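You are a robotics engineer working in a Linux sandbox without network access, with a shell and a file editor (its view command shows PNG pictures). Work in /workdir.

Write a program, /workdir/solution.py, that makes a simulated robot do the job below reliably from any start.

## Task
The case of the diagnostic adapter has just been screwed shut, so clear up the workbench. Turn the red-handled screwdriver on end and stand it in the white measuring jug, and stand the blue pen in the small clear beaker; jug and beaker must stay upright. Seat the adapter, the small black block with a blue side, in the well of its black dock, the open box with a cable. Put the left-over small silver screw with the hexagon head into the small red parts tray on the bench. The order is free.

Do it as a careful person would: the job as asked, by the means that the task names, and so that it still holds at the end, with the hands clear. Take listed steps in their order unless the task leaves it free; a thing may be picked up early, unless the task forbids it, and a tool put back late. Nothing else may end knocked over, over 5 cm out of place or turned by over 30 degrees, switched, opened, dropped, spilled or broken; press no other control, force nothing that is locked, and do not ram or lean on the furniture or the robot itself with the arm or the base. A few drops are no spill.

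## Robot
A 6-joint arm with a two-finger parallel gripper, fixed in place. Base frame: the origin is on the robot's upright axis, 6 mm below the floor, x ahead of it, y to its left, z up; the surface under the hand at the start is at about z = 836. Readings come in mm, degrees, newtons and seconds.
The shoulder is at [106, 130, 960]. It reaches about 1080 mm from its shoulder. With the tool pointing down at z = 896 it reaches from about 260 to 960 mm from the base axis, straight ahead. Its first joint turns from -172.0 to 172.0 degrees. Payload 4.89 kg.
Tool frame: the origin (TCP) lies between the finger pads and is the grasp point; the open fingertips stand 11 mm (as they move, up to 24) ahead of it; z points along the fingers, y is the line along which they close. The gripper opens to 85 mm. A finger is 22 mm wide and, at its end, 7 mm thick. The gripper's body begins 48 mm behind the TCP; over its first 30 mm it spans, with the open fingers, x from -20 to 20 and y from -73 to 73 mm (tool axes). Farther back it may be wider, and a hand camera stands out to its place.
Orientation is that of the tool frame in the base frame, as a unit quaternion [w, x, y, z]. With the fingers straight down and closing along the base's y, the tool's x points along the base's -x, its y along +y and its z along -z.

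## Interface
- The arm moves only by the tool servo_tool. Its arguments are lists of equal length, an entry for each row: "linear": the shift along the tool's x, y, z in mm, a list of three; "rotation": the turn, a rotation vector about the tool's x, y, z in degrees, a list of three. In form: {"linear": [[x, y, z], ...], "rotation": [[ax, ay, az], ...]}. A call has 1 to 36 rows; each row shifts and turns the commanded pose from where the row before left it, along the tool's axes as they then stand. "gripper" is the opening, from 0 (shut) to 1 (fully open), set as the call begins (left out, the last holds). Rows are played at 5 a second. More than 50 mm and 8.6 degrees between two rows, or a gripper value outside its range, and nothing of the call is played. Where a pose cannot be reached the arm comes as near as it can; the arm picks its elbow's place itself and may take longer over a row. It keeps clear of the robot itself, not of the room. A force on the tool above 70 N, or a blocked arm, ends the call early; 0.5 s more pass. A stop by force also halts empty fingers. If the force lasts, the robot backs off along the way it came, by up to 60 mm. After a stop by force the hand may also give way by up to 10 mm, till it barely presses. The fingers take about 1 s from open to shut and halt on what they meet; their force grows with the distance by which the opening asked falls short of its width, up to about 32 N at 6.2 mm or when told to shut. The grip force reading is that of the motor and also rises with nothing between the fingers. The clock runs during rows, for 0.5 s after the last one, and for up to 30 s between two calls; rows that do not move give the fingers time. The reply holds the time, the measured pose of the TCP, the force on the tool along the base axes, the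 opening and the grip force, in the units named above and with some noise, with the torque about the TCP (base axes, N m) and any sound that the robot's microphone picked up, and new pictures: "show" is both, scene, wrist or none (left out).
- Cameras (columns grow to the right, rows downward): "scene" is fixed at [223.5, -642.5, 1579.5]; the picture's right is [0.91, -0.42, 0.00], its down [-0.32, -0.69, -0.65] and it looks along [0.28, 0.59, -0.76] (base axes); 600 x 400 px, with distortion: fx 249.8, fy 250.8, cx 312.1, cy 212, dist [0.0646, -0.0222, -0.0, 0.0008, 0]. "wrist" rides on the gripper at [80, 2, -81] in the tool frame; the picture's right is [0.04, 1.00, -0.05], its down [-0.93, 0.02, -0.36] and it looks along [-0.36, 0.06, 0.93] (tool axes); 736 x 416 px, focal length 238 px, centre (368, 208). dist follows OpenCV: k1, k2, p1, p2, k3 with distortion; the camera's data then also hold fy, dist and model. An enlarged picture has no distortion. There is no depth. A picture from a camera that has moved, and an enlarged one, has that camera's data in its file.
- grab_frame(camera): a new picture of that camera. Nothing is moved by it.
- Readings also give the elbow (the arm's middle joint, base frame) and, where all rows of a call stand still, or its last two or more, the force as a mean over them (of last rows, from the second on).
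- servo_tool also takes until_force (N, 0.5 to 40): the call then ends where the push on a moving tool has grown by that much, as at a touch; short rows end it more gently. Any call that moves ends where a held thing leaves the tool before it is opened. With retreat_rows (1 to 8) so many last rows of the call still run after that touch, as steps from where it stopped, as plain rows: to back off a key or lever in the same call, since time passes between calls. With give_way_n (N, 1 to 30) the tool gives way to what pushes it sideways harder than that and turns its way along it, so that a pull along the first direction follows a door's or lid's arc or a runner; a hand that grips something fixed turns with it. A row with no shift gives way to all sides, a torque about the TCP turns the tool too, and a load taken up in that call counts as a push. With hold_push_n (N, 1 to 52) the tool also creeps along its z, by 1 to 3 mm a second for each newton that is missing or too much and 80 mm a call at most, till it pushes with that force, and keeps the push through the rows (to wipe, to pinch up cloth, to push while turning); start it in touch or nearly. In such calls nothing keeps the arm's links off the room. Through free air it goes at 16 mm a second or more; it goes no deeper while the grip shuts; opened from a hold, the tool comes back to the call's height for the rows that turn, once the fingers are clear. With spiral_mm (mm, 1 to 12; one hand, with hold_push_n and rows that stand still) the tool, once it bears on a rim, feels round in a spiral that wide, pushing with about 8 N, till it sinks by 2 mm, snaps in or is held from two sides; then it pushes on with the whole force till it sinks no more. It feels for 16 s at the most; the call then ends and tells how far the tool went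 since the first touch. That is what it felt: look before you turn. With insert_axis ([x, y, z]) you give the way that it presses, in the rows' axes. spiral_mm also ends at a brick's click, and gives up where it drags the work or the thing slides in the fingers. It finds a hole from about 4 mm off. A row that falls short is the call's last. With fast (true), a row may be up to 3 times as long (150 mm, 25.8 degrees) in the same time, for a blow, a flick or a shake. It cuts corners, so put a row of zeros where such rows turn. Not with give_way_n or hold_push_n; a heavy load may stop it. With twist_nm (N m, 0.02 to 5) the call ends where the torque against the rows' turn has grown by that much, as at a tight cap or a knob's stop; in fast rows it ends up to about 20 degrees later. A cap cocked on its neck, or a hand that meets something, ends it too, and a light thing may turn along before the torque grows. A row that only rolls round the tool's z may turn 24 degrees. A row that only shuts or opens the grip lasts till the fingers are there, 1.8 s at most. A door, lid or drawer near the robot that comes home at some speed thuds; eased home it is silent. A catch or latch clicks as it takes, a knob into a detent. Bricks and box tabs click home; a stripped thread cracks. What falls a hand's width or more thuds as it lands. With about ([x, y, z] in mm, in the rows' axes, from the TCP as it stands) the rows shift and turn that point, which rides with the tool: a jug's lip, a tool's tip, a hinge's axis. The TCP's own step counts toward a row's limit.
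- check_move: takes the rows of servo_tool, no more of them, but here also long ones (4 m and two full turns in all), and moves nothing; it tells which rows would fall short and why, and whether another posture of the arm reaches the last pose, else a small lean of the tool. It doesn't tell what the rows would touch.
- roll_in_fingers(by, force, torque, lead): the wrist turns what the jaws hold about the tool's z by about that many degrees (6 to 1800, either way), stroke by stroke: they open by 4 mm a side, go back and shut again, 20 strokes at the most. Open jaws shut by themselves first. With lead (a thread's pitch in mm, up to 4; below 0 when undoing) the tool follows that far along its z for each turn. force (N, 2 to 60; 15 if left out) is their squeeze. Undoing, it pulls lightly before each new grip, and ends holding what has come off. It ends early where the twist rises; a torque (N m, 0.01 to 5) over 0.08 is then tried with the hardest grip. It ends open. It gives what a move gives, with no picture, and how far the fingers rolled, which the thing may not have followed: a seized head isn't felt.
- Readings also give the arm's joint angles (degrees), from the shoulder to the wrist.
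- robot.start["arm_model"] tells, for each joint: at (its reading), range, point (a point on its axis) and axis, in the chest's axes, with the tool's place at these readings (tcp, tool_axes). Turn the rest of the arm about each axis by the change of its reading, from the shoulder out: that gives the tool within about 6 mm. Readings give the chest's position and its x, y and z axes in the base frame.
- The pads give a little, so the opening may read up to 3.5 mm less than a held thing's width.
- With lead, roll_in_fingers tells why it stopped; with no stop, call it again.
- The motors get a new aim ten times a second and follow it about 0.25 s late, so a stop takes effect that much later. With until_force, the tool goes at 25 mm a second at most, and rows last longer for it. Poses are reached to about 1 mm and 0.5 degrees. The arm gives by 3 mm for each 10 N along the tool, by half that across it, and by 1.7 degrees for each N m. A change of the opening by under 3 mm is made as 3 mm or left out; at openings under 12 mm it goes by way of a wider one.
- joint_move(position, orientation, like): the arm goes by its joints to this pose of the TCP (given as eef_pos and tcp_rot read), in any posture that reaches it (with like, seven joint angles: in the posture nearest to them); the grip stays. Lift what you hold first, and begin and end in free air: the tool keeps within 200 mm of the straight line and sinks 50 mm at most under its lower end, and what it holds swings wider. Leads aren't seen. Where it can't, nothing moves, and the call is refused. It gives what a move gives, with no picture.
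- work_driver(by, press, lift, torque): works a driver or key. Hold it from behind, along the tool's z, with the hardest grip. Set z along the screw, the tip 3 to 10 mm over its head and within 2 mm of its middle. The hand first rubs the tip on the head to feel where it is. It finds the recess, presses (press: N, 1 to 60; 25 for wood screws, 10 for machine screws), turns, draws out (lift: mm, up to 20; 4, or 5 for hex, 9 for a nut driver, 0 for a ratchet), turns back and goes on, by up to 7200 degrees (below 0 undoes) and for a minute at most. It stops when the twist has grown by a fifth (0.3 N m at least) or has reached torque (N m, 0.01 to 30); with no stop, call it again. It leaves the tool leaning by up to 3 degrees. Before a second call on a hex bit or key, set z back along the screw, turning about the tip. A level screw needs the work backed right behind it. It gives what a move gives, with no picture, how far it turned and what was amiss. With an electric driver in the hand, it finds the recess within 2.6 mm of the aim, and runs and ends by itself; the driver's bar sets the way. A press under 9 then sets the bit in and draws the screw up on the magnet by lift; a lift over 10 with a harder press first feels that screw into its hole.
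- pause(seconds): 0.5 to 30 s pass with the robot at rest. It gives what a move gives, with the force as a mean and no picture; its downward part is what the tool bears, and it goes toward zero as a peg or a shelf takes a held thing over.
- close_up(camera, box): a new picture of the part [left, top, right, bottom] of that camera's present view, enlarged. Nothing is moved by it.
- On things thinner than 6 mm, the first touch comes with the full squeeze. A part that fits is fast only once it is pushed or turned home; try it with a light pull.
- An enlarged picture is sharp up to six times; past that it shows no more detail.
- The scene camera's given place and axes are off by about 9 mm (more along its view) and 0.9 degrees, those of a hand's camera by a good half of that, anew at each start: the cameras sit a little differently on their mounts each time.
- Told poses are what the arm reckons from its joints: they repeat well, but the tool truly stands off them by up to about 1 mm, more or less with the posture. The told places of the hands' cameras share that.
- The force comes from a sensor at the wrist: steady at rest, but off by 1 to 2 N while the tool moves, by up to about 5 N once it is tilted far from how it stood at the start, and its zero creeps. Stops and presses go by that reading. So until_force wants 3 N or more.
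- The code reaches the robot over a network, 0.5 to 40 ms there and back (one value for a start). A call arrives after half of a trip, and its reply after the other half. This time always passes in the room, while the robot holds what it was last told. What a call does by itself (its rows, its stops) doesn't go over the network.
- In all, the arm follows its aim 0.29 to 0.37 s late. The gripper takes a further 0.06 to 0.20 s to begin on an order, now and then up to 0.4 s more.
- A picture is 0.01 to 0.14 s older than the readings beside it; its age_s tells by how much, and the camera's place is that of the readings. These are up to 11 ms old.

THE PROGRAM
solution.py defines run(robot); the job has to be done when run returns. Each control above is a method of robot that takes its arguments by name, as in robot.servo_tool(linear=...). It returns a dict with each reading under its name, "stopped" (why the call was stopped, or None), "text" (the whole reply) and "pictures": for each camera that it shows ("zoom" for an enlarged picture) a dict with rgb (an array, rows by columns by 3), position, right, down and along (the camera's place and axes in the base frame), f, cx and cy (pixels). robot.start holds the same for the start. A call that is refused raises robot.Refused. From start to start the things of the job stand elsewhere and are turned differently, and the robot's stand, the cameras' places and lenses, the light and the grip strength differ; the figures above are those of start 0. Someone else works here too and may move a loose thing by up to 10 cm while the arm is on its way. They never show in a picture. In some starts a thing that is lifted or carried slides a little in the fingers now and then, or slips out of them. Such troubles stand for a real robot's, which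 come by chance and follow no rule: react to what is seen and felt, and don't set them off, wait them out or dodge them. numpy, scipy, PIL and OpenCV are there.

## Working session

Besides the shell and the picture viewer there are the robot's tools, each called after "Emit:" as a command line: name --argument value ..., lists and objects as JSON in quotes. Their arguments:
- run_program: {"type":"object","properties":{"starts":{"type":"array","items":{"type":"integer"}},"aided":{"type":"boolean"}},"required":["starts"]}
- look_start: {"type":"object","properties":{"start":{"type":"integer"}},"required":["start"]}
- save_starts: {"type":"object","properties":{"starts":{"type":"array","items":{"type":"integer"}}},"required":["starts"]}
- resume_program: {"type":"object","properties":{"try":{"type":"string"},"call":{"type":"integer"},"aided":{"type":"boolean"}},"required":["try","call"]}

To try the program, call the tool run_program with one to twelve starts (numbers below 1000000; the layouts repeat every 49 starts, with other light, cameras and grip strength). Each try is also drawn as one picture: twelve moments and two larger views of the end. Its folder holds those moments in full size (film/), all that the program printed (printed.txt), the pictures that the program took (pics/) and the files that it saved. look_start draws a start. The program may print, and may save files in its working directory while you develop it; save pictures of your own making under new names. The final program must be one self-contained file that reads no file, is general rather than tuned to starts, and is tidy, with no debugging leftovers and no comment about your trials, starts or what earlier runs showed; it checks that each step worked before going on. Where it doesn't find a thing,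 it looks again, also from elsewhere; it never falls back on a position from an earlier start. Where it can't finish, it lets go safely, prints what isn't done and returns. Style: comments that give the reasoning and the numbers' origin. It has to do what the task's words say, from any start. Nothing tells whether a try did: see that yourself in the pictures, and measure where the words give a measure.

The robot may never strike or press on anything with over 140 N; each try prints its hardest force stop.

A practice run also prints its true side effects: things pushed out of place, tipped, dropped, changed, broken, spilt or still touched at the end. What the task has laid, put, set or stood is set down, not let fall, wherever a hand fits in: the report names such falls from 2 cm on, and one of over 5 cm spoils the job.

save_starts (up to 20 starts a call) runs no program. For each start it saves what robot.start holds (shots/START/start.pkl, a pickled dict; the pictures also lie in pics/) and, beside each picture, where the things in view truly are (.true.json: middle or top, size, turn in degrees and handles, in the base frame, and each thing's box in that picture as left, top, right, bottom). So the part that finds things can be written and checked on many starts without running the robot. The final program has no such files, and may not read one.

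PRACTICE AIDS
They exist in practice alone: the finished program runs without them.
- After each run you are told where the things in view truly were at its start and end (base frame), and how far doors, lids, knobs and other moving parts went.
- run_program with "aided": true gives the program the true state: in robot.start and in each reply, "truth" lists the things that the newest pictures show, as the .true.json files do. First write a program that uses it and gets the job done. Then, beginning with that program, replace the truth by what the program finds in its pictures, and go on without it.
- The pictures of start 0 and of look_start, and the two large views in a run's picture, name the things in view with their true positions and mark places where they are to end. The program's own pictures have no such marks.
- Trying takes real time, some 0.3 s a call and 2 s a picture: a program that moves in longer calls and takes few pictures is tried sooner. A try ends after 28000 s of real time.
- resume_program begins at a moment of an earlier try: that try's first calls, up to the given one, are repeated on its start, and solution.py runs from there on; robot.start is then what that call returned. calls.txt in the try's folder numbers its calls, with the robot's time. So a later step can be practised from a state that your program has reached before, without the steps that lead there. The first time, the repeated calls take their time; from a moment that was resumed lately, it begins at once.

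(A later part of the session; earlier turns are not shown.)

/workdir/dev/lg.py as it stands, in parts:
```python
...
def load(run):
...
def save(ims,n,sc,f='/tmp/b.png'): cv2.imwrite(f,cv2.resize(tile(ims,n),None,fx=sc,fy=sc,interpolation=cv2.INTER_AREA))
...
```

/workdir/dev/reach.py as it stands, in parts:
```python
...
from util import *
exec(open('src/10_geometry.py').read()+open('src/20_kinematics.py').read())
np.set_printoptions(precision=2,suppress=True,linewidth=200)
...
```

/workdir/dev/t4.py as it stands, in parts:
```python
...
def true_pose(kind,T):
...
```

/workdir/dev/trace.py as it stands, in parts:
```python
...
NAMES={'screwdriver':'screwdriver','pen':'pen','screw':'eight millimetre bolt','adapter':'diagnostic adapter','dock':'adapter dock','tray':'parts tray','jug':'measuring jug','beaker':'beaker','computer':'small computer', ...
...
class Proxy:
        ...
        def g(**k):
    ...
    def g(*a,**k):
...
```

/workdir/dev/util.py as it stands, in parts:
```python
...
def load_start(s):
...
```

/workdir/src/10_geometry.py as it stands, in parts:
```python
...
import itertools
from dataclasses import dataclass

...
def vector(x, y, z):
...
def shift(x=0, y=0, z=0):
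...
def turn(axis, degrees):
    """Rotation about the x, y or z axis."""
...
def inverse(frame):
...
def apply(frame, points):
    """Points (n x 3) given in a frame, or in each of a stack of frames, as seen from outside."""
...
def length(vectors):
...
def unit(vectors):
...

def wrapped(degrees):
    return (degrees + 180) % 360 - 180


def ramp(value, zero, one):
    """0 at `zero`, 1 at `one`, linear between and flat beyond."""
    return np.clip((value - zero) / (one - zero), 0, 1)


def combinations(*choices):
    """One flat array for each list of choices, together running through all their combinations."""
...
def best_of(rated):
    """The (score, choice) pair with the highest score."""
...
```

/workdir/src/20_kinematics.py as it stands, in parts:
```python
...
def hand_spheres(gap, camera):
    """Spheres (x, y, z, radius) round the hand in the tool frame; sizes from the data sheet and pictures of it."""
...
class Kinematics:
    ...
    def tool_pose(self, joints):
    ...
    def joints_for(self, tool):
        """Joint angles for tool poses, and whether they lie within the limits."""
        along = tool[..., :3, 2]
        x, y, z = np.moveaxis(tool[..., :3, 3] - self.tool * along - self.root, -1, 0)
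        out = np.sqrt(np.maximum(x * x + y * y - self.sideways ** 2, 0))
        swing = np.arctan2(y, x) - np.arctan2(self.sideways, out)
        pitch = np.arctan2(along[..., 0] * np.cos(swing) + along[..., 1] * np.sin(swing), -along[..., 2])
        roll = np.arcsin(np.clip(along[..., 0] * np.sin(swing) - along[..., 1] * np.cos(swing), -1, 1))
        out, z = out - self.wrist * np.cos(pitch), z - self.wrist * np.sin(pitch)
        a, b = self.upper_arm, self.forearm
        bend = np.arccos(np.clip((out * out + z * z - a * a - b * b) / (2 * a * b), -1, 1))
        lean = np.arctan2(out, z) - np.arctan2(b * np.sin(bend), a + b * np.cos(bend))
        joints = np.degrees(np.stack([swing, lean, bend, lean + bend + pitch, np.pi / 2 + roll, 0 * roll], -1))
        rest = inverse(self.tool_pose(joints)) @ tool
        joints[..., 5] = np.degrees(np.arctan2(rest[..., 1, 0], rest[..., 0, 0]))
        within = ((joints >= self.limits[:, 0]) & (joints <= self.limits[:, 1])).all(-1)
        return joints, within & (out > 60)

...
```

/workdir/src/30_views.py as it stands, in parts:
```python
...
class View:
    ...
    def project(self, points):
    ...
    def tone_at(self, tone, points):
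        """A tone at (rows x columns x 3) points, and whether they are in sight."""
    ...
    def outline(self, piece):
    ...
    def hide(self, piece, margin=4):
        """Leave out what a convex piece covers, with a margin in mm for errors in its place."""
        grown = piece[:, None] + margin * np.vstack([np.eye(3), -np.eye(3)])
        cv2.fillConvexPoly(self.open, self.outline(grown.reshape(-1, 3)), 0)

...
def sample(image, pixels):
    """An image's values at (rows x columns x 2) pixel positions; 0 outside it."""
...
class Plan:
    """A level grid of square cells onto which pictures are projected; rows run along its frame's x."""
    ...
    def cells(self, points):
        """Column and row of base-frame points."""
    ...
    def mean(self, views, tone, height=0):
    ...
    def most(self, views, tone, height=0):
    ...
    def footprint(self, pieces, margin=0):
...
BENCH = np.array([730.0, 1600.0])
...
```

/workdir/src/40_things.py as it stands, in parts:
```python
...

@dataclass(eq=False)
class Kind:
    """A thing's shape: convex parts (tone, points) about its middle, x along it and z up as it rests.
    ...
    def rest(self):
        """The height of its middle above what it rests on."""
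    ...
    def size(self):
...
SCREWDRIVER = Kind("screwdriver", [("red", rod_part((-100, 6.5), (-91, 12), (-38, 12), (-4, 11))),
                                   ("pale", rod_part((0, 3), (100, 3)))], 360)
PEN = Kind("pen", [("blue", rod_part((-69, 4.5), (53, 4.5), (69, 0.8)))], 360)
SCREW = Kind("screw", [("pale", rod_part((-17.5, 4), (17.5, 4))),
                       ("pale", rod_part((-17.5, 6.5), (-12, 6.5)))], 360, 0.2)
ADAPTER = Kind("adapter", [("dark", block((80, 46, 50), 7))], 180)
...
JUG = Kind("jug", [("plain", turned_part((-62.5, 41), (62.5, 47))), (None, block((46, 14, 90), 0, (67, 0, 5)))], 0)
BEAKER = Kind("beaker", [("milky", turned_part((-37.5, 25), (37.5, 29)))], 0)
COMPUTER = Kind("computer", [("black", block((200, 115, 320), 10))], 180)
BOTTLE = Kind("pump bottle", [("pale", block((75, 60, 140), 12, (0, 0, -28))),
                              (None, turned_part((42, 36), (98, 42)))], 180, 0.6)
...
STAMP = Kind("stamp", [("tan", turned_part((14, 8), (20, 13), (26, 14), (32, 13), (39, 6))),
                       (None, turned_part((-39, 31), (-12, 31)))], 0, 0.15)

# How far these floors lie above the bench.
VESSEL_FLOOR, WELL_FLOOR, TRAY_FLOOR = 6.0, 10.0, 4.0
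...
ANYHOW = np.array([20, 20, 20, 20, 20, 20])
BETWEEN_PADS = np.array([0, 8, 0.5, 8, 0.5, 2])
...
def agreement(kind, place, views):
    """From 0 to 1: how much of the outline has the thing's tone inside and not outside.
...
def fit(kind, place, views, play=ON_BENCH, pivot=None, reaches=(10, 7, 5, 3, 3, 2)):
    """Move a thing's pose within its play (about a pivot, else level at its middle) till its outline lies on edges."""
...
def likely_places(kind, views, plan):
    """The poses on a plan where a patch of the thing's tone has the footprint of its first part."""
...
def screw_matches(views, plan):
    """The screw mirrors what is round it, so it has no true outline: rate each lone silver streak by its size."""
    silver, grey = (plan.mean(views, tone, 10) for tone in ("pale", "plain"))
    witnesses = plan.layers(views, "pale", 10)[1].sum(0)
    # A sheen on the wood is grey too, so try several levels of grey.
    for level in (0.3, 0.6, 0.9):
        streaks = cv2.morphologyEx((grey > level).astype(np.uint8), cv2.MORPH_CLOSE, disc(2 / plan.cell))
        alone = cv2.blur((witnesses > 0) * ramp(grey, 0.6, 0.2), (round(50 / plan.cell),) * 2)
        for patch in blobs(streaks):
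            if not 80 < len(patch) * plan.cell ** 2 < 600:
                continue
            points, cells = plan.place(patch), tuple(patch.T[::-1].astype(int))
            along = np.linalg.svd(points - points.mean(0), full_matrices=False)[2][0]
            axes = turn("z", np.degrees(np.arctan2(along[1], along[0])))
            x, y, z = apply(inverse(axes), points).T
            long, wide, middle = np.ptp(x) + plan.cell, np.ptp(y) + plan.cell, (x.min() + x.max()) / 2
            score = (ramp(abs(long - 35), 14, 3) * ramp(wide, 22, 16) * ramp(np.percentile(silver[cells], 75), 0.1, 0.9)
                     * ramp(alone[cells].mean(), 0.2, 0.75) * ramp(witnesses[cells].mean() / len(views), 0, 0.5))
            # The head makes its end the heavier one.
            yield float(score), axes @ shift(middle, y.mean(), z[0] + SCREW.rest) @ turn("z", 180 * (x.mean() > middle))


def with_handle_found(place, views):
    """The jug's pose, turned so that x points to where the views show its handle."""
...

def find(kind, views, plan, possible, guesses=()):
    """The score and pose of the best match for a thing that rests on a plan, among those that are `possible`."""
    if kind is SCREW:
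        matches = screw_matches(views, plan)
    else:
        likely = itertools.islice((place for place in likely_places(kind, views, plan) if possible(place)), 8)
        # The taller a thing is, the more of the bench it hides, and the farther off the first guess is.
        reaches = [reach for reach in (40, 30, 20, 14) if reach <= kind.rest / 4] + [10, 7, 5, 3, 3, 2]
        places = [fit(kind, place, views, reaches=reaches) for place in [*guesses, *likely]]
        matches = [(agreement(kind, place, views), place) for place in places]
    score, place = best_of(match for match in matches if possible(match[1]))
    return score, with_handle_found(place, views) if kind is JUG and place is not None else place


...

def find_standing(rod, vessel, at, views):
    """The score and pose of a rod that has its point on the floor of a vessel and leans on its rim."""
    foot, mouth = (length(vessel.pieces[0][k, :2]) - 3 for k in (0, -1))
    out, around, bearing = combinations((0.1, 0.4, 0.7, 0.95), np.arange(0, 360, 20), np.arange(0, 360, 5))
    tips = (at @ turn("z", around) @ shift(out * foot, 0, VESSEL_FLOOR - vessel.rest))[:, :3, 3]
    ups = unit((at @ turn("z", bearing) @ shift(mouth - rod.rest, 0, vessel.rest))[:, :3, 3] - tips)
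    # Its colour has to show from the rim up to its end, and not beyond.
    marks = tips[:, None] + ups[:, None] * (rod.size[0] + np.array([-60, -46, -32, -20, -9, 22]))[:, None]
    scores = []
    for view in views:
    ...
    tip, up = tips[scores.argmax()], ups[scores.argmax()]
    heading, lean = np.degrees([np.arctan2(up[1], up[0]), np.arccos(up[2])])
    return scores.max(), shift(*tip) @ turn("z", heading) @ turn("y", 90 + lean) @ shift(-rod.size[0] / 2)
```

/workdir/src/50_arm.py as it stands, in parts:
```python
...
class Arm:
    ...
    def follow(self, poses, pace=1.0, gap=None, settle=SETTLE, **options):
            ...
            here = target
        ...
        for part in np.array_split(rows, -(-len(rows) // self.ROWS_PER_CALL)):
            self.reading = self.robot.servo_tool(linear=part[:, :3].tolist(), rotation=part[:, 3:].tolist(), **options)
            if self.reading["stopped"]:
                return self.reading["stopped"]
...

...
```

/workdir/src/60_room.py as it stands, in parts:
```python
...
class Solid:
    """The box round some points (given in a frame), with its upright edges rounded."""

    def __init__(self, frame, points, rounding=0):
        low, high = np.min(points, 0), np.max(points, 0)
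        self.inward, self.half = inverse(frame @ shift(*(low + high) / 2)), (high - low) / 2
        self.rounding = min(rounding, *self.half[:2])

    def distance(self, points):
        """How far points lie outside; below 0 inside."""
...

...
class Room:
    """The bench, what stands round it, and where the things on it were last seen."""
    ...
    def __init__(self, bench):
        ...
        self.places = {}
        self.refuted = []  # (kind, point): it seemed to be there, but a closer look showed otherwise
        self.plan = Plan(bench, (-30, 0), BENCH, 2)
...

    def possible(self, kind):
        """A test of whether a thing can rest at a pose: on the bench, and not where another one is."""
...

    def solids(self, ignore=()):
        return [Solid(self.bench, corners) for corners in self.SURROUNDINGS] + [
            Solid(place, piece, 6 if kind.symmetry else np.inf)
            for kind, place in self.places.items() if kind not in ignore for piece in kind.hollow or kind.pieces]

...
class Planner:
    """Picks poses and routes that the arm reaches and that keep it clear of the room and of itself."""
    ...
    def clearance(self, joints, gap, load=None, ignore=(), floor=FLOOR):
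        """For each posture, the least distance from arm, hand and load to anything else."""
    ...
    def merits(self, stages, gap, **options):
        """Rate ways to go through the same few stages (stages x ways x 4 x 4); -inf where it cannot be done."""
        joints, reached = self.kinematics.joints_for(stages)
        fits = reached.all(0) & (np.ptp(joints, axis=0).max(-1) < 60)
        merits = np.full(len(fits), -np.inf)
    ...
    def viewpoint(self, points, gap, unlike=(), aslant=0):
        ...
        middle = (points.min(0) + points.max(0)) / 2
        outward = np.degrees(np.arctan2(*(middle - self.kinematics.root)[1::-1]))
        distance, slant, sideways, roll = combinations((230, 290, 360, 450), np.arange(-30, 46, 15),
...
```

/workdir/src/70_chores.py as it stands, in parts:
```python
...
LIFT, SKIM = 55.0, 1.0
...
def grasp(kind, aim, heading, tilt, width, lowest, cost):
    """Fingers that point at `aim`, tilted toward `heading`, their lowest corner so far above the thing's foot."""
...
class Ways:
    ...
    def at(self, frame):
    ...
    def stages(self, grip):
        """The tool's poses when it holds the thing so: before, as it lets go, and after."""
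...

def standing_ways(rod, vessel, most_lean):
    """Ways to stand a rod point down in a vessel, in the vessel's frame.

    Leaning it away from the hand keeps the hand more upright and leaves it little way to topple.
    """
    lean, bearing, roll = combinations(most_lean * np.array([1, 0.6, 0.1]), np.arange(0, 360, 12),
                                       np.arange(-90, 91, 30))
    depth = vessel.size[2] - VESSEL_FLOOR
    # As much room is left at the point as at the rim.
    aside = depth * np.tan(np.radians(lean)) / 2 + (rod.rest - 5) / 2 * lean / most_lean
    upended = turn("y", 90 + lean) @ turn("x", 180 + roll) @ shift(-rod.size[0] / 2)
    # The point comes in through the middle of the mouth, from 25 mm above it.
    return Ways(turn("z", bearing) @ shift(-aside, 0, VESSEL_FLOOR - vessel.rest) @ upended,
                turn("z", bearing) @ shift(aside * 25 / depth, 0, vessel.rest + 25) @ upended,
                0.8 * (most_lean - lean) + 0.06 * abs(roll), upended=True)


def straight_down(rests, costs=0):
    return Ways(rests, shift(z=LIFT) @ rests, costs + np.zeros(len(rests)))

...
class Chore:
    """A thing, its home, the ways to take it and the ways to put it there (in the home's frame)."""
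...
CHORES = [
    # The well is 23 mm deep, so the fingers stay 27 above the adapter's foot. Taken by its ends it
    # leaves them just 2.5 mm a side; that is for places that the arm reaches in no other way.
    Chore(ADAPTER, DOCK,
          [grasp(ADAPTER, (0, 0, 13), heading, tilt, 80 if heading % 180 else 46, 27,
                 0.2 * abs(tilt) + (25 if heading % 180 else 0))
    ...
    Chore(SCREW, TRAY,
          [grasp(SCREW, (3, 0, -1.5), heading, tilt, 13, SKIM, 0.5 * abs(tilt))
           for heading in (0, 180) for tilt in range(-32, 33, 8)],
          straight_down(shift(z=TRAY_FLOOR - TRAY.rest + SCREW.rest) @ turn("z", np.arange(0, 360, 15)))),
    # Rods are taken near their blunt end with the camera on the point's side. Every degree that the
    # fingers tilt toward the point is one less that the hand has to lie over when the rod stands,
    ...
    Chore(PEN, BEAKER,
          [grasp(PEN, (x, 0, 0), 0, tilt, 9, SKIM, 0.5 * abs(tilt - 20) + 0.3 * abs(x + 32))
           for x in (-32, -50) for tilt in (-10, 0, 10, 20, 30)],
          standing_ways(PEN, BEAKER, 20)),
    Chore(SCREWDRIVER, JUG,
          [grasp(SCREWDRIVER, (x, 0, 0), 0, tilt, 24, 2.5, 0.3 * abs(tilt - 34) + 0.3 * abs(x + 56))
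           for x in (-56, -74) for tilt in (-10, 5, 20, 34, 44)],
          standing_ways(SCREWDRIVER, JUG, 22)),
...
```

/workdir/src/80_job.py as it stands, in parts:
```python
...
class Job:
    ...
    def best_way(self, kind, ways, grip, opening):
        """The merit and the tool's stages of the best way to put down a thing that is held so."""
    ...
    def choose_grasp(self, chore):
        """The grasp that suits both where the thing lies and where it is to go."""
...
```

View /tmp/b.png

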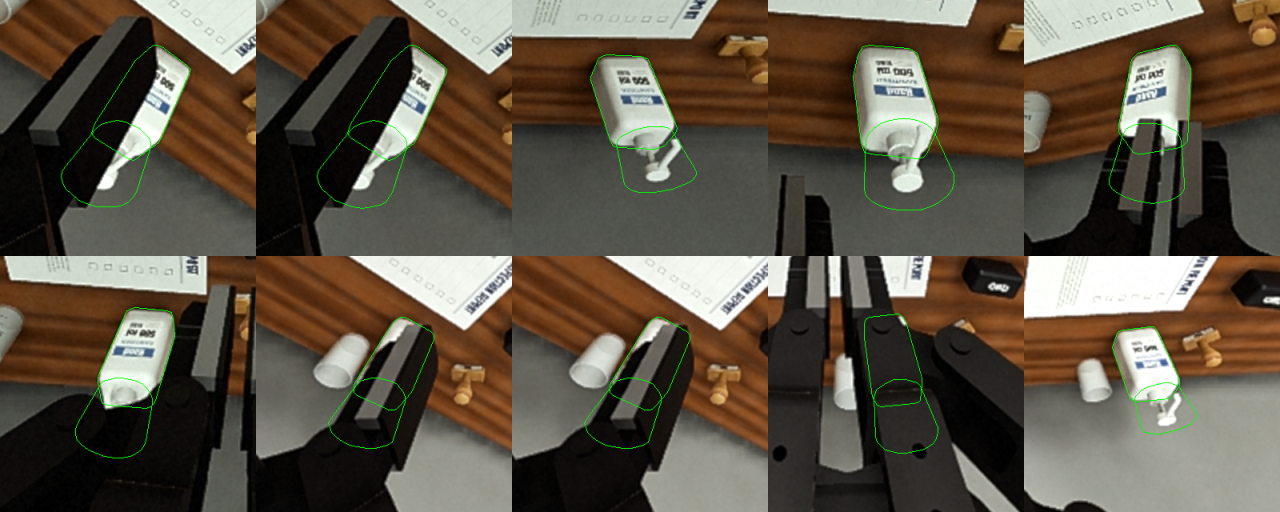

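```bash
cd /workdir && python - <<'E'
import re
p='src/60_room.py'; s=open(p).read()
s=s.replace('''    """The box round some points (given in a frame), with its upright edges rounded."""

    def __init__(self, frame, points, rounding=0):
        low, high = np.min(points, 0), np.max(points, 0)
        self.inward, self.half = inverse(frame @ shift(*(low + high) / 2)), (high - low) / 2
        self.rounding = min(rounding, *self.half[:2])
''','''    """The box round some points (given in a frame), its upright edges rounded as far as the points allow."""

    def __init__(self, frame, points):
        low, high = np.min(points, 0), np.max(points, 0)
        self.inward, self.half = inverse(frame @ shift(*(low + high) / 2)), (high - low) / 2
        short_of_corner = (self.half - abs(points - (low + high) / 2))[:, :2].sum(1).min()
        self.rounding = min(short_of_corner / (2 - np.sqrt(2)), *self.half[:2])
''')
s=s.replace('''            Solid(place, piece, 6 if kind.symmetry else np.inf)
            for kind, place in self.places.items() if kind not in ignore for piece in kind.hollow or kind.pieces]''','''            Solid(place, piece) for kind, place in self.places.items() if kind not in ignore
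            for piece in kind.hollow or kind.pieces]''')
open(p,'w').write(s)
E
cat > dev/feas.py <<'E'
import sys; sys.path.insert(0,'dev')
from lg import *
B=json.load(open('dev/benchframes.json'))
def world(s):
    d,T=load_start(s); z=T['beaker']['foot_top_z'][0]
    bench=turn('z',B[str(s)][0])@shift(B[str(s)][1],B[str(s)][2],0)@shift(390,-796,z)@turn('z',1.35)
    loc={k:inverse(bench)@true_pose(k,T) for k in Room.KINDS if k.name in NAMES and NAMES[k.name] in T}
    loc.setdefault(COMPUTER,shift(455,252,160)); loc.setdefault(BOTTLE,shift(556,628,98)@turn('z',90))
    loc[BOTTLE][2,3]=98
    return d,bench,loc
W=[world(s) for s in range(40)]
def job_of(s,swap={}):
    d,bench,loc=W[s]
    class R: start=d
    j=Job(R); j.room=Room(bench); j.room.places={k:bench@P for k,P in {**loc,**swap}.items()}; j.planner=Planner(j.arm,j.room); return j
def rate(j,c):
    try: g=j.choose_grasp(c)
    except Setback: return 'NOGRASP'
    m,st=j.best_way(c.thing,c.ways.at(j.room.places[c.home]),inverse(g.tool),g.opening)
    if m==-np.inf: return 'NOWAY'
    K=j.arm.kinematics; cl=lambda P:j.planner.clearance(K.joints_for(P)[0],g.opening,ignore=[c.thing],floor=0).min()
    return 'w%d t%2.0f pick%3.0f put%3.0f'%(g.width,np.degrees(np.arccos(-g.tool[2,2])),cl((j.room.places[c.thing]@g.tool)[None]),cl(st))
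if __name__=='__main__':
    for s in range(40):
        j=job_of(s); print(s,'beaker',W[s][2][BEAKER][:2,3].round(),*[rate(j,c) for c in CHORES],sep=' | ')
E
time python dev/feas.py
```

```text
0 | beaker | [570. 476.] | w46 t16 pick 80 put  8 | w13 t 0 pick 43 put 38 | w9 t20 pick 24 put 18 | w24 t34 pick 57 put 18
1 | beaker | [498. 360.] | w46 t40 pick 77 put  8 | w13 t 0 pick 51 put 38 | w9 t20 pick 49 put 16 | w24 t20 pick 88 put 15
2 | beaker | [709. 391.] | w46 t16 pick 12 put  8 | w13 t 0 pick 51 put 38 | w9 t20 pick 22 put 12 | w24 t34 pick 34 put 18
3 | beaker | [581. 415.] | w80 t40 pick 81 put  7 | w13 t 0 pick 61 put 38 | w9 t20 pick  2 put 18 | w24 t34 pick 33 put 18
4 | beaker | [551. 455.] | w46 t 0 pick 78 put  7 | w13 t 0 pick 51 put 38 | w9 t20 pick 37 put 18 | w24 t34 pick 72 put 18
5 | beaker | [545. 494.] | w46 t16 pick 57 put  8 | w13 t 0 pick 51 put 38 | w9 t20 pick 59 put 18 | w24 t34 pick 68 put 18
6 | beaker | [632. 369.] | w46 t32 pick 70 put  8 | w13 t 0 pick 18 put 38 | w9 t20 pick 49 put 18 | w24 t34 pick 53 put 18
7 | beaker | [618. 295.] | w46 t 0 pick 68 put  7 | w13 t 0 pick 51 put 38 | w9 t20 pick 68 put 11 | w24 t34 pick 53 put 18
8 | beaker | [596. 447.] | w80 t 8 pick119 put  6 | w13 t 0 pick 36 put 38 | w9 t20 pick 59 put 18 | w24 t34 pick 27 put 18
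9 | beaker | [598. 551.] | w46 t32 pick 90 put  8 | w13 t 0 pick 51 put 38 | w9 t20 pick 27 put 25 | w24 t34 pick 29 put 18
10 | beaker | [559. 402.] | w46 t 0 pick 64 put  7 | w13 t 8 pick 14 put 33 | w9 t20 pick 44 put 18 | w24 t34 pick 50 put 18
11 | beaker | [575. 456.] | w46 t24 pick 76 put  8 | w13 t 0 pick 51 put 38 | w9 t20 pick 65 put 18 | w24 t34 pick 41 put 18
12 | beaker | [534. 527.] | w80 t48 pick 38 put  7 | w13 t 0 pick 51 put 38 | NOGRASP | w24 t34 pick 39 put 18
13 | beaker | [561. 406.] | w80 t16 pick 96 put  7 | w13 t 0 pick 51 put 38 | w9 t20 pick 26 put 18 | w24 t34 pick 50 put 18
14 | beaker | [658. 589.] | w46 t 0 pick 50 put  7 | w13 t 8 pick 35 put 38 | NOWAY | w24 t34 pick 59 put 18
15 | beaker | [676. 598.] | w46 t24 pick 74 put  8 | w13 t 0 pick 43 put 38 | w9 t30 pick 47 put  1 | w24 t34 pick 56 put 18
16 | beaker | [645. 478.] | w46 t16 pick102 put  8 | w13 t 0 pick 28 put 38 | w9 t20 pick 21 put 18 | w24 t34 pick 38 put 18
17 | beaker | [552. 426.] | w46 t 8 pick 41 put  7 | w13 t 0 pick 43 put 38 | w9 t20 pick 17 put 18 | w24 t34 pick 28 put 18
18 | beaker | [575. 416.] | w46 t 0 pick 69 put  7 | w13 t 0 pick 61 put 28 | w9 t20 pick 69 put 18 | w24 t34 pick 18 put 18
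19 | beaker | [580. 440.] | w46 t40 pick 10 put  8 | w13 t 0 pick 42 put 38 | w9 t20 pick 69 put 18 | w24 t34 pick 36 put 18
20 | beaker | [631. 498.] | w46 t 8 pick 60 put  7 | w13 t 0 pick 51 put 38 | w9 t20 pick 41 put 16 | w24 t34 pick 35 put 18
21 | beaker | [552. 356.] | w46 t24 pick 73 put  8 | w13 t32 pick  4 put 17 | w9 t20 pick 20 put 16 | w24 t34 pick 81 put 18
22 | beaker | [694. 456.] | w46 t 8 pick 29 put  7 | w13 t 0 pick 46 put 38 | w9 t20 pick 69 put 13 | w24 t34 pick 58 put 18
23 | beaker | [632. 312.] | w46 t 0 pick140 put  7 | w13 t 0 pick 20 put 38 | w9 t20 pick 49 put 16 | w24 t34 pick 65 put 18
24 | beaker | [626. 471.] | w46 t24 pick 47 put  8 | w13 t24 pick 16 put 26 | w9 t20 pick 59 put 18 | w24 t34 pick 69 put 18
25 | beaker | [634. 408.] | w46 t 0 pick 99 put  7 | w13 t 0 pick 51 put 38 | w9 t20 pick 59 put 18 | w24 t34 pick 64 put 18
26 | beaker | [544. 525.] | w46 t24 pick 92 put  8 | w13 t 0 pick 61 put 38 | w9 t20 pick 69 put 18 | w24 t34 pick 73 put 18
27 | beaker | [627. 327.] | w46 t 0 pick 51 put  7 | w13 t 0 pick 32 put 38 | NOGRASP | w24 t34 pick 63 put 18
28 | beaker | [538. 398.] | w46 t 8 pick131 put  7 | w13 t 0 pick 19 put 26 | w9 t20 pick 69 put 18 | w24 t34 pick 23 put 18
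29 | beaker | [678. 361.] | w80 t32 pick 35 put  7 | w13 t 0 pick 51 put 38 | w9 t20 pick 58 put 20 | w24 t34 pick 46 put 18
30 | beaker | [589. 527.] | w46 t40 pick 19 put  8 | w13 t 0 pick 51 put 38 | w9 t20 pick 69 put 13 | w24 t34 pick 63 put 18
31 | beaker | [557. 377.] | w46 t 0 pick 48 put  7 | w13 t 0 pick 61 put 38 | w9 t20 pick 69 put 18 | w24 t34 pick 57 put 18
32 | beaker | [654. 413.] | w80 t32 pick 42 put  7 | w13 t 8 pick  9 put 38 | w9 t20 pick 35 put 18 | w24 t34 pick 91 put 18
33 | beaker | [630. 519.] | w46 t16 pick 80 put  8 | w13 t 0 pick 14 put 38 | w9 t20 pick 67 put 21 | w24 t34 pick 24 put 18
34 | beaker | [607. 442.] | w46 t16 pick 65 put  8 | w13 t 0 pick 35 put 38 | w9 t20 pick 43 put 18 | w24 t34 pick 80 put 18
35 | beaker | [648. 417.] | w46 t 8 pick 43 put  7 | w13 t 0 pick 42 put 38 | w9 t20 pick 69 put 18 | w24 t34 pick 18 put 18
36 | beaker | [579. 422.] | w46 t32 pick 85 put  8 | w13 t 0 pick 61 put 38 | w9 t20 pick 66 put 18 | w24 t34 pick 67 put 18
37 | beaker | [656. 487.] | w46 t 8 pick 42 put  7 | w13 t 0 pick 49 put 38 | w9 t20 pick 44 put 18 | w24 t34 pick 70 put 18
38 | beaker | [537. 437.] | w80 t24 pick 79 put  7 | w13 t 0 pick 37 put 38 | w9 t20 pick 42 put 18 | w24 t34 pick 54 put 18
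39 | beaker | [512. 383.] | w46 t32 pick 42 put  8 | w13 t 0 pick 25 put 38 | w9 t20 pick 39 put 18 | w24 t34 pick 44 put 18
real	1m13.804s
user	1m13.769s
sys	0m0.101s
```

```bash
cd /workdir && cat > dev/topview.py <<'E'
import sys; sys.path.insert(0,'dev')
from feas import *
def top(s,kind,half=170):
    loc=W[s][2]; pl=Plan(shift(*loc[kind][:2,3]),(-half,-half),(half,half),1.1); im=np.full(pl.shape+(3,),255,np.uint8)
    for k,P in loc.items():
        for pc in k.pieces: cv2.polylines(im,[cv2.convexHull(pl.cells(apply(P,pc)).round().astype(np.int32))],True,(0,0,0),1)
        cv2.putText(im,k.name[-6:],tuple(pl.cells(P[:3,3]).astype(int)),0,.45,(0,0,255),1)
    cv2.putText(im,str(s),(2,18),0,.7,(255,0,0),2); im[0]=0; im[:,0]=0; return im
if __name__=='__main__': save([top(12,PEN),top(27,PEN),top(3,PEN),top(21,SCREW)],4,1)
E
python dev/topview.py
```

```text
(no output)
```

View /tmp/b.png

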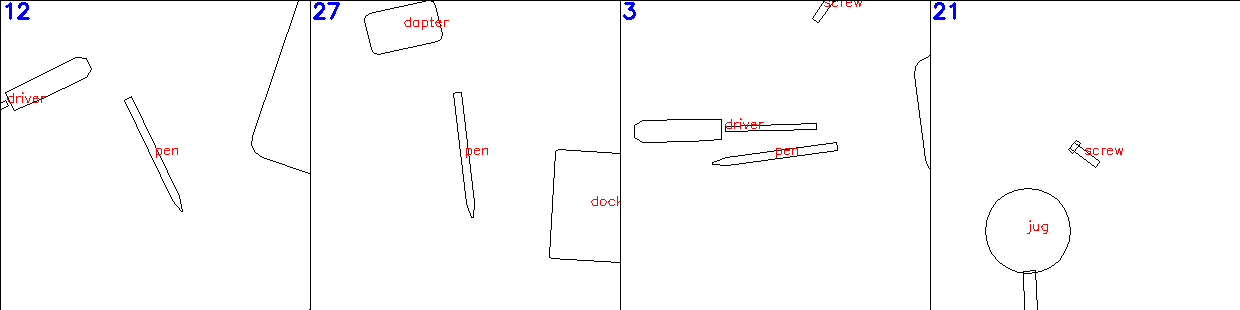

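```bash
cd /workdir && python - <<'E'
p='src/70_chores.py'; s=open(p).read()
s=s.replace('''          [grasp(SCREW, (3, 0, -1.5), heading, tilt, 13, SKIM, 0.5 * abs(tilt))
           for heading in (0, 180) for tilt in range(-32, 33, 8)],''','''          [grasp(SCREW, (3, 0, -1.5), heading, tilt, 35 if heading % 180 else 13, SKIM,
                 0.5 * abs(tilt) + (20 if heading % 180 else 0))
           for heading in (0, 90, 180, 270) for tilt in range(-32, 33, 8)],''')
s=s.replace('''          [grasp(PEN, (x, 0, 0), 0, tilt, 9, SKIM, 0.5 * abs(tilt - 20) + 0.3 * abs(x + 32))
           for x in (-32, -50) for tilt in (-10, 0, 10, 20, 30)],''','''          [grasp(PEN, (x, 0, 0), 90 - 90 * side, side * tilt, 9, SKIM, 0.5 * abs(tilt - 20) + 0.3 * abs(x + 32) + 5 - 5 * side)
           for x in (-32, -50) for tilt in (-10, 5, 20, 30, 40) for side in (1, -1)],''')
s=s.replace('''          [grasp(SCREWDRIVER, (x, 0, 0), 0, tilt, 24, 2.5, 0.3 * abs(tilt - 34) + 0.3 * abs(x + 56))
           for x in (-56, -74) for tilt in (-10, 5, 20, 34, 44)],''','''          [grasp(SCREWDRIVER, (x, 0, 0), 90 - 90 * side, side * tilt, 24, 2.5, 0.3 * abs(tilt - 34) + 0.3 * abs(x + 56) + 5 - 5 * side)
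           for x in (-56, -74) for tilt in (-10, 5, 20, 34, 44) for side in (1, -1)],''')
open(p,'w').write(s)
E
cat > dev/feas2.py <<'E'
import sys; sys.path.insert(0,'dev')
from feas import *
for s,k in((12,2),(27,2),(14,2),(15,2),(3,2),(21,1),(32,1),(7,2),(2,2)):
    print(s,rate(job_of(s),CHORES[k]))
j=job_of(14); c=CHORES[2]; ways=c.ways.at(j.room.places[BEAKER]); K=j.arm.kinematics
for g in c.grasps:
    st=ways.stages(inverse(g.tool)); J,ok=K.joints_for(st); ok=ok.all(0)
    if not ok.any(): continue
    room=np.array([j.planner.clearance(s[ok],g.opening,ignore=[PEN],floor=0) for s in J])
    k=room.min(0).argmax(); q=J[1][ok][k]; hand=hand_spheres(g.opening,j.arm.camera); M=apply(K.tool_pose(q),hand[:,:3])
    D=np.array([s.distance(M)-hand[:,3] for s in j.room.solids([PEN])]); a,b=np.unravel_index(D.argmin(),D.shape)
    print('%.0f'%g.cost,ok.sum(),room[:,k].round(),q.round(),'solid',a,j.room.solids([PEN])[a].half,hand[b].round(),D.min().round())
E
python dev/feas2.py
```

```text
12 w9 t20 pick 37 put 18
27 w9 t20 pick 13 put 18
14 w9 t40 pick 28 put  2
15 w9 t30 pick 47 put  1
3 w9 t20 pick  2 put 18
21 w35 t16 pick 27 put 19
32 w13 t 8 pick  9 put 38
7 w9 t20 pick 68 put 11
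2 w9 t20 pick 22 put 12
15 172 [ -53. -119.  -62.] [-58.  66.  62. 201.  35. -15.] solid 22 [37.5 30.  70. ] [ -7.  57. -74.  17.] -12.0
25 80 [ -53. -119.  -62.] [-58.  66.  62. 201.  35. 165.] solid 22 [37.5 30.  70. ] [  7. -57. -74.  17.] -12.0
8 196 [-16. -21. -20.] [-54.  57.  72. 192.  55.  -6.] solid 23 [42. 42. 28.] [ -7.  57. -74.  17.] -21.0
18 110 [  5. -25. -16.] [-51.  55.  74. 192.  67. 168.] solid 23 [42. 42. 28.] [  7. -57. -74.  17.] -25.0
0 250 [-10. -18. -20.] [-54.  51.  69. 166.  59. -15.] solid 23 [42. 42. 28.] [  7.  57. -74.  17.] -18.0
10 201 [-10. -18. -20.] [-54.  51.  69. 166.  59. 165.] solid 23 [42. 42. 28.] [ -7. -57. -74.  17.] -18.0
5 258 [  6. -13.   7.] [-48.  49.  68. 159.  80.   4.] solid 23 [42. 42. 28.] [   0.    0. -125.   42.] -13.0
15 216 [ -2. -11. -14.] [-53.  51.  63. 148.  62. 160.] solid 23 [42. 42. 28.] [ -7. -57. -74.  17.] -11.0
10 245 [18. -1. 27.] [-50.  51.  57. 137.  72. -10.] solid 23 [42. 42. 28.] [  7.  57. -74.  17.] -1.0
20 210 [-8. -1. 27.] [-50.  51.  57. 137.  72. 170.] solid 23 [42. 42. 28.] [ -7. -57. -74.  17.] -1.0
20 172 [  5. -27. -33.] [-51.  61.  71. 211.  64.  -5.] solid 22 [37.5 30.  70. ] [  7.  57. -74.  17.] -27.0
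30 80 [-24. -39. -39.] [ -34.   72.   47.  193.  140. -168.] solid 23 [42. 42. 28.] [   0.    0. -125.   42.] -39.0
13 196 [-17. -21. -24.] [-54.  56.  71. 189.  55.  -6.] solid 23 [42. 42. 28.] [  7.  57. -74.  17.] -21.0
23 110 [  8. -26. -24.] [-53.  57.  75. 204.  59. 164.] solid 23 [42. 42. 28.] [  7. -57. -74.  17.] -26.0
5 248 [  4. -16.  13.] [-34.  64.  39. 134. 136.  37.] solid 23 [42. 42. 28.] [  7. -57. -74.  17.] -16.0
15 199 [  2. -16.  16.] [ -34.   64.   39.  134.  136. -143.] solid 23 [42. 42. 28.] [ -7.  57. -74.  17.] -16.0
10 256 [16. -7. 14.] [-51.  49.  64. 153.  71.  -7.] solid 23 [42. 42. 28.] [  7.  57. -74.  17.] -7.0
20 214 [-10. -10.  26.] [ -36.   59.   43.  132.  123. -152.] solid 23 [42. 42. 28.] [ -46.    0. -103.   22.] -10.0
15 243 [ 2.  9. 34.] [-50.  51.  54. 134.  72. -10.] solid 23 [42. 42. 28.] [  7.  57. -74.  17.] 9.0
25 208 [23. -2. 28.] [ -50.   46.   69.  156.   77. -169.] solid 23 [42. 42. 28.] [ -7. -57. -74.  17.] -2.0
```

```bash
cd /workdir && grep -h -A4 'SET_DOWN ADAPTER$' runs/010_start{2,8,10,11,14}/trace.txt | grep feel; python - <<'E'
def sub(p,a,b):
    s=open(p).read(); assert s.count(a)==1,(p,a,s.count(a)); open(p,'w').write(s.replace(a,b))
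def cut(p,a,b,new):
    s=open(p).read(); i=s.index(a); j=s.index(b,i) if b else len(s); open(p,'w').write(s[:i]+new+s[j:])
open('dev/ed.py','w').write('''def sub(p,a,b):
    p='src/'+p+'.py'; s=open(p).read(); assert s.count(a)==1,(p,a,s.count(a)); open(p,'w').write(s.replace(a,b))
def cut(p,a,b,new):
    p='src/'+p+'.py'; s=open(p).read(); i=s.index(a); j=s.index(b,i) if b else len(s); open(p,'w').write(s[:i]+new+s[j:])
''')
p='src/40_things.py'
cut(p,'def find(kind','def find_standing','''def as_fallen(kind, place, views):
    """The pose of a rod that may have come to lie across other things, from a guess that has it flat."""
    free = fit(kind, place, views, ANYHOW, reaches=(20, 20, 14, 10, 7, 5, 3, 3, 2))
    dip = np.degrees(np.arcsin(-free[2, 0]))
    # Less than 5 mm is within the error of the fit; steeper than 40 degrees it would stand, not lie.
    if free[2, 3] - place[2, 3] < 5 or abs(dip) > 40:
        return place
    return shift(*free[:3, 3]) @ turn("z", heading_of(free[:3, 0])) @ turn("y", dip)


def find(kind, views, plan, possible, guess=None, fallen=False):
    """The score and pose of the best match for a thing that rests on a plan, among those that are `possible`."""
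    if kind is SCREW:
        matches = screw_matches(views, plan)
    else:
        likely = itertools.islice((place for place in likely_places(kind, views, plan) if possible(place)), 8)
        # The taller a thing is, the more of the bench it hides, and the farther off the first guess is.
        reaches = [reach for reach in (40, 30, 20, 14) if reach <= kind.rest / 4] + [10, 7, 5, 3, 3, 2]
        places = [fit(kind, place, views, reaches=reaches) for place in likely]
        if fallen and kind in RODS:
            places += [as_fallen(kind, place, views) for place in places]
        matches = [(agreement(kind, place, views), place) for place in places]
        if guess is not None:
            # In a near tie the thing is taken to be where it was.
            place = fit(kind, guess, views, reaches=reaches)
            matches.append((1.04 * agreement(kind, place, views), place))
    score, place = best_of(match for match in matches if possible(match[1]))
    return score, with_handle_found(place, views) if kind is JUG and place is not None else place


def label_offset(place, view):
    """How far from the middle of the adapter's top a view shows its white lettering (x, y); NaN if not at all."""
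    x, y = np.meshgrid(np.arange(-32, 32.1, 0.5), np.arange(-16, 16.1, 0.5))
    top = place @ shift(z=ADAPTER.rest)
    pixels = view.project(apply(top, vector(x, y, 0)))
    lightness = sample(view.lightness, pixels)
    case, white = np.percentile(lightness, (50, 96))
    letters = (lightness > (case + 2 * white) / 3) & (sample(view.tones["pale"] - view.tones["blue"], pixels) > 0.5)
    # The letters cover about an eighth of this patch.
    if unit(view.eye - top[:3, 3]) @ top[:3, 2] < 0.25 or white - case < 0.5 or not 0.05 < letters.mean() < 0.25:
        return np.full(2, np.nan)
    return np.array([np.percentile(axis[letters], (3, 97)).mean() for axis in (x, y)])


def slid_in_hand(kind, place, views, pads):
    """Where a held rod is seen to be, from where it was thought to be and the pose of the pads."""
    tone, points = kind.parts[0]
    # First run along it, in case its ends are too far off for the fit to find them.
    marks, slides = np.arange(-180, 180, 2.0), np.arange(-60, 61, 2.0)
    covered = (marks >= points[:, 0].min() + slides[:, None]) & (marks <= points[:, 0].max() + slides[:, None])
    votes = -0.02 * abs(slides)
    for view in views:
        values, shown = view.tone_at(tone, apply(place, vector(marks, 0, 0))[None])
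        votes += (covered * shown * (values - 0.5)).sum(1)
    slide = slides[votes.argmax()]
    return fit(replace(kind, parts=kind.parts[:1]), place @ shift(slide if abs(slide) > 12 else 0), views,
               BETWEEN_PADS, pads, (12, 12, 8, 5, 3, 2, 2, 1.5, 1, 1))


''')
sub(p,'''    heading, lean = np.degrees([np.arctan2(up[1], up[0]), np.arccos(up[2])])
    return scores.max(), shift(*tip) @ turn("z", heading) @ turn("y", 90 + lean) @ shift(-rod.size[0] / 2)''','''    leaning = turn("z", heading_of(up)) @ turn("y", 90 + np.degrees(np.arccos(up[2])))
    return scores.max(), shift(*tip) @ leaning @ shift(-rod.size[0] / 2)''')
sub(p,'''turn("z", np.degrees(np.arctan2(along[1], along[0])))''','''turn("z", heading_of(along))''')
sub(p,'''# How far these floors''','''RODS = (PEN, SCREWDRIVER)

# How far these floors''')
sub(p,'''0, 0.15)

RODS''','''0, 0.3)
RODS''')
sub(p,"(-12, 6.5)))], 360, 0.2)","(-12, 6.5)))], 360, 0.55)")
p='src/10_geometry.py'
sub(p,'import dataclass','import dataclass, replace')
cut(p,'def wrapped','def ramp','''def heading_of(direction):
    return np.degrees(np.arctan2(direction[..., 1], direction[..., 0]))


''')
sub('src/20_kinematics.py','np.degrees(np.arctan2(rest[..., 1, 0], rest[..., 0, 0]))','heading_of(rest[..., :3, 0])')
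p='src/60_room.py'
sub(p,'np.degrees(np.arctan2(*(middle - self.kinematics.root)[1::-1]))','heading_of(middle - self.kinematics.root)')
cut(p,'        self.refuted = []','    def possible','''        self.refuted = {kind: [] for kind in self.KINDS}  # where each seemed to be till a closer look was taken
        self.plan = Plan(bench, (-30, 0), BENCH, 2)
        self.bare = np.zeros(self.plan.shape, np.float32)

    def take_stock(self, views, kinds=KINDS):
        """Find things in pictures of the whole bench, and how far each spot is from things that are not tracked."""
        bare = self.plan.most(views, "wood", 2) > 0.5
        for kind in self.KINDS:
            if kind in kinds:
                score, place = find(kind, views, self.plan, self.possible(kind, self.refuted[kind]))
                # From so far off, a poor match for the screw is still worth a closer look.
                if score > kind.least_score / (3 if kind is SCREW else 1):
                    self.places[kind] = place
                else:
                    self.refuted[kind].clear()
            if kind in self.places:
                bare |= self.plan.footprint([apply(self.places[kind], piece) for piece in kind.pieces], 10)
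                self.mask(views, kind, kind.pieces)
        bare = np.pad(bare[1:-1, 1:-1], 1).astype(np.uint8)
        self.bare = cv2.distanceTransform(bare, cv2.DIST_L2, 5) * self.plan.cell

    def mask(self, views, kind, pieces):
        """Leave a known thing out of views, so that it is not taken for another one."""
        for view, piece in itertools.product(views, pieces):
            view.hide(apply(self.places[kind], piece), 2 + kind.rest / 25)

''')
cut(p,'    def possible','    def solids','''    def possible(self, kind, refuted=()):
        """A test of whether a thing can rest at a pose: on the bench, and not where another one is."""
        solids, inward = self.solids([kind]), inverse(self.bench)

        def test(place):
            foot = place[:3, 3] + (0, 0, 8 - kind.rest)
            return (apply(inward, [foot])[0, 0] > -10 and all(solid.distance([foot])[0] > 0 for solid in solids)
                    and all(length((place - other)[:3, 3]) > 15 for other in refuted))
        return test

''')
sub(p,'''        joints, reached = self.kinematics.joints_for(stages)
        fits''','''        # The tool does not turn between stages, so the mean of two poses is the one half way.
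        joints, reached = self.kinematics.joints_for(np.concatenate([stages, (stages[1:] + stages[:-1]) / 2]))
        fits''')
p='src/30_views.py'
sub(p,'''        cv2.fillConvexPoly(self.open, self.outline(grown.reshape(-1, 3)), 0)''','''        if self.is_ahead(piece):
            cv2.fillConvexPoly(self.open, self.outline(grown.reshape(-1, 3)), 0)''') if 0 else None
p='src/50_arm.py'
sub(p,'''            self.reading = self.robot.servo_tool(linear=part[:, :3].tolist(), rotation=part[:, 3:].tolist(), **options)
''','''            linear, rotation = part[:, :3].tolist(), part[:, 3:].tolist()
            try:
                self.reading = self.robot.servo_tool(linear=linear, rotation=rotation, **options)
            except self.robot.Refused as refusal:
                return str(refusal)
''')
p='src/70_chores.py'
cut(p,'def standing_ways','def straight_down','''def standing_ways(rod, vessel, most_lean):
    """Ways to stand a rod point down in a vessel, in the vessel's frame.

    Leaning it away from the hand keeps the hand more upright and leaves it little way to topple.
    Where the hand does not fit in all the way, the rod may slide down its last 12 mm by itself.
    """
    lean, bearing, roll, above = combinations(most_lean * np.array([1, 0.6, 0.1]), np.arange(0, 360, 12),
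                                              np.arange(-90, 91, 30), (0, 12))
    depth = vessel.size[2] - VESSEL_FLOOR
    # As much room is left at the point as at the rim.
    aside = depth * np.tan(np.radians(lean)) / 2 + (rod.rest - 5) / 2 * lean / most_lean
    upended = turn("y", 90 + lean) @ turn("x", 180 + roll) @ shift(-rod.size[0] / 2)
    # The point comes in through the middle of the mouth, from 25 mm above it.
    return Ways(turn("z", bearing) @ shift(-aside, 0, VESSEL_FLOOR + above - vessel.rest) @ upended,
                turn("z", bearing) @ shift(aside * 25 / depth, 0, vessel.rest + 25) @ upended,
                0.8 * (most_lean - lean) + 0.06 * abs(roll) + 0.9 * above, upended=True)


''')
sub(p,'''@dataclass
class Ways:''','''def rod_grasps(rod, marks, tilts, lowest):
    """Grasps at some marks near a rod's blunt end; the first mark and the first tilt are liked best.

    Every degree that the fingers tilt toward the point is one less that the hand has to lie over
    when the rod stands, and brings the point farther into the camera's view; but it leaves less
    of the pads on the rod. The camera is on the point's side unless the wrist cannot turn so.
    """
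    return [grasp(rod, (x, 0, 0), heading, -tilt if heading else tilt, 2 * rod.rest, lowest,
                  0.3 * abs(x - marks[0]) + 0.4 * abs(tilt - tilts[0]) + (20 if heading else 0))
            for x, tilt, heading in itertools.product(marks, tilts, (0, 180))]


@dataclass
class Ways:''')
cut(p,'    # Rods are taken near',None,'''    Chore(PEN, BEAKER, rod_grasps(PEN, (-32, -50), (20, -10, 5, 30, 40), SKIM), standing_ways(PEN, BEAKER, 20)),
    Chore(SCREWDRIVER, JUG, rod_grasps(SCREWDRIVER, (-56, -74), (34, -10, 5, 20, 44), 2.5),
          standing_ways(SCREWDRIVER, JUG, 22)),
]


''')
E
```

```text
 33  68.4   feel [-0.2  0.1  9. ] F [1.2, 0.8, 0.1]
 32  63.1   feel [ 0.6  0.2 14.4] F [-0.6, 0.4, 0.5]
 32  63.4   feel [ 0.3 -0.1  8. ] F [0.5, 0.0, 0.6]
 33  73.5   feel [0.1 0.6 8.9] F [-0.5, 0.6, 1.5]
 32  66.2   feel [-0.1 -0.2  7.8] F [-0.3, -0.1, 0.6]
```

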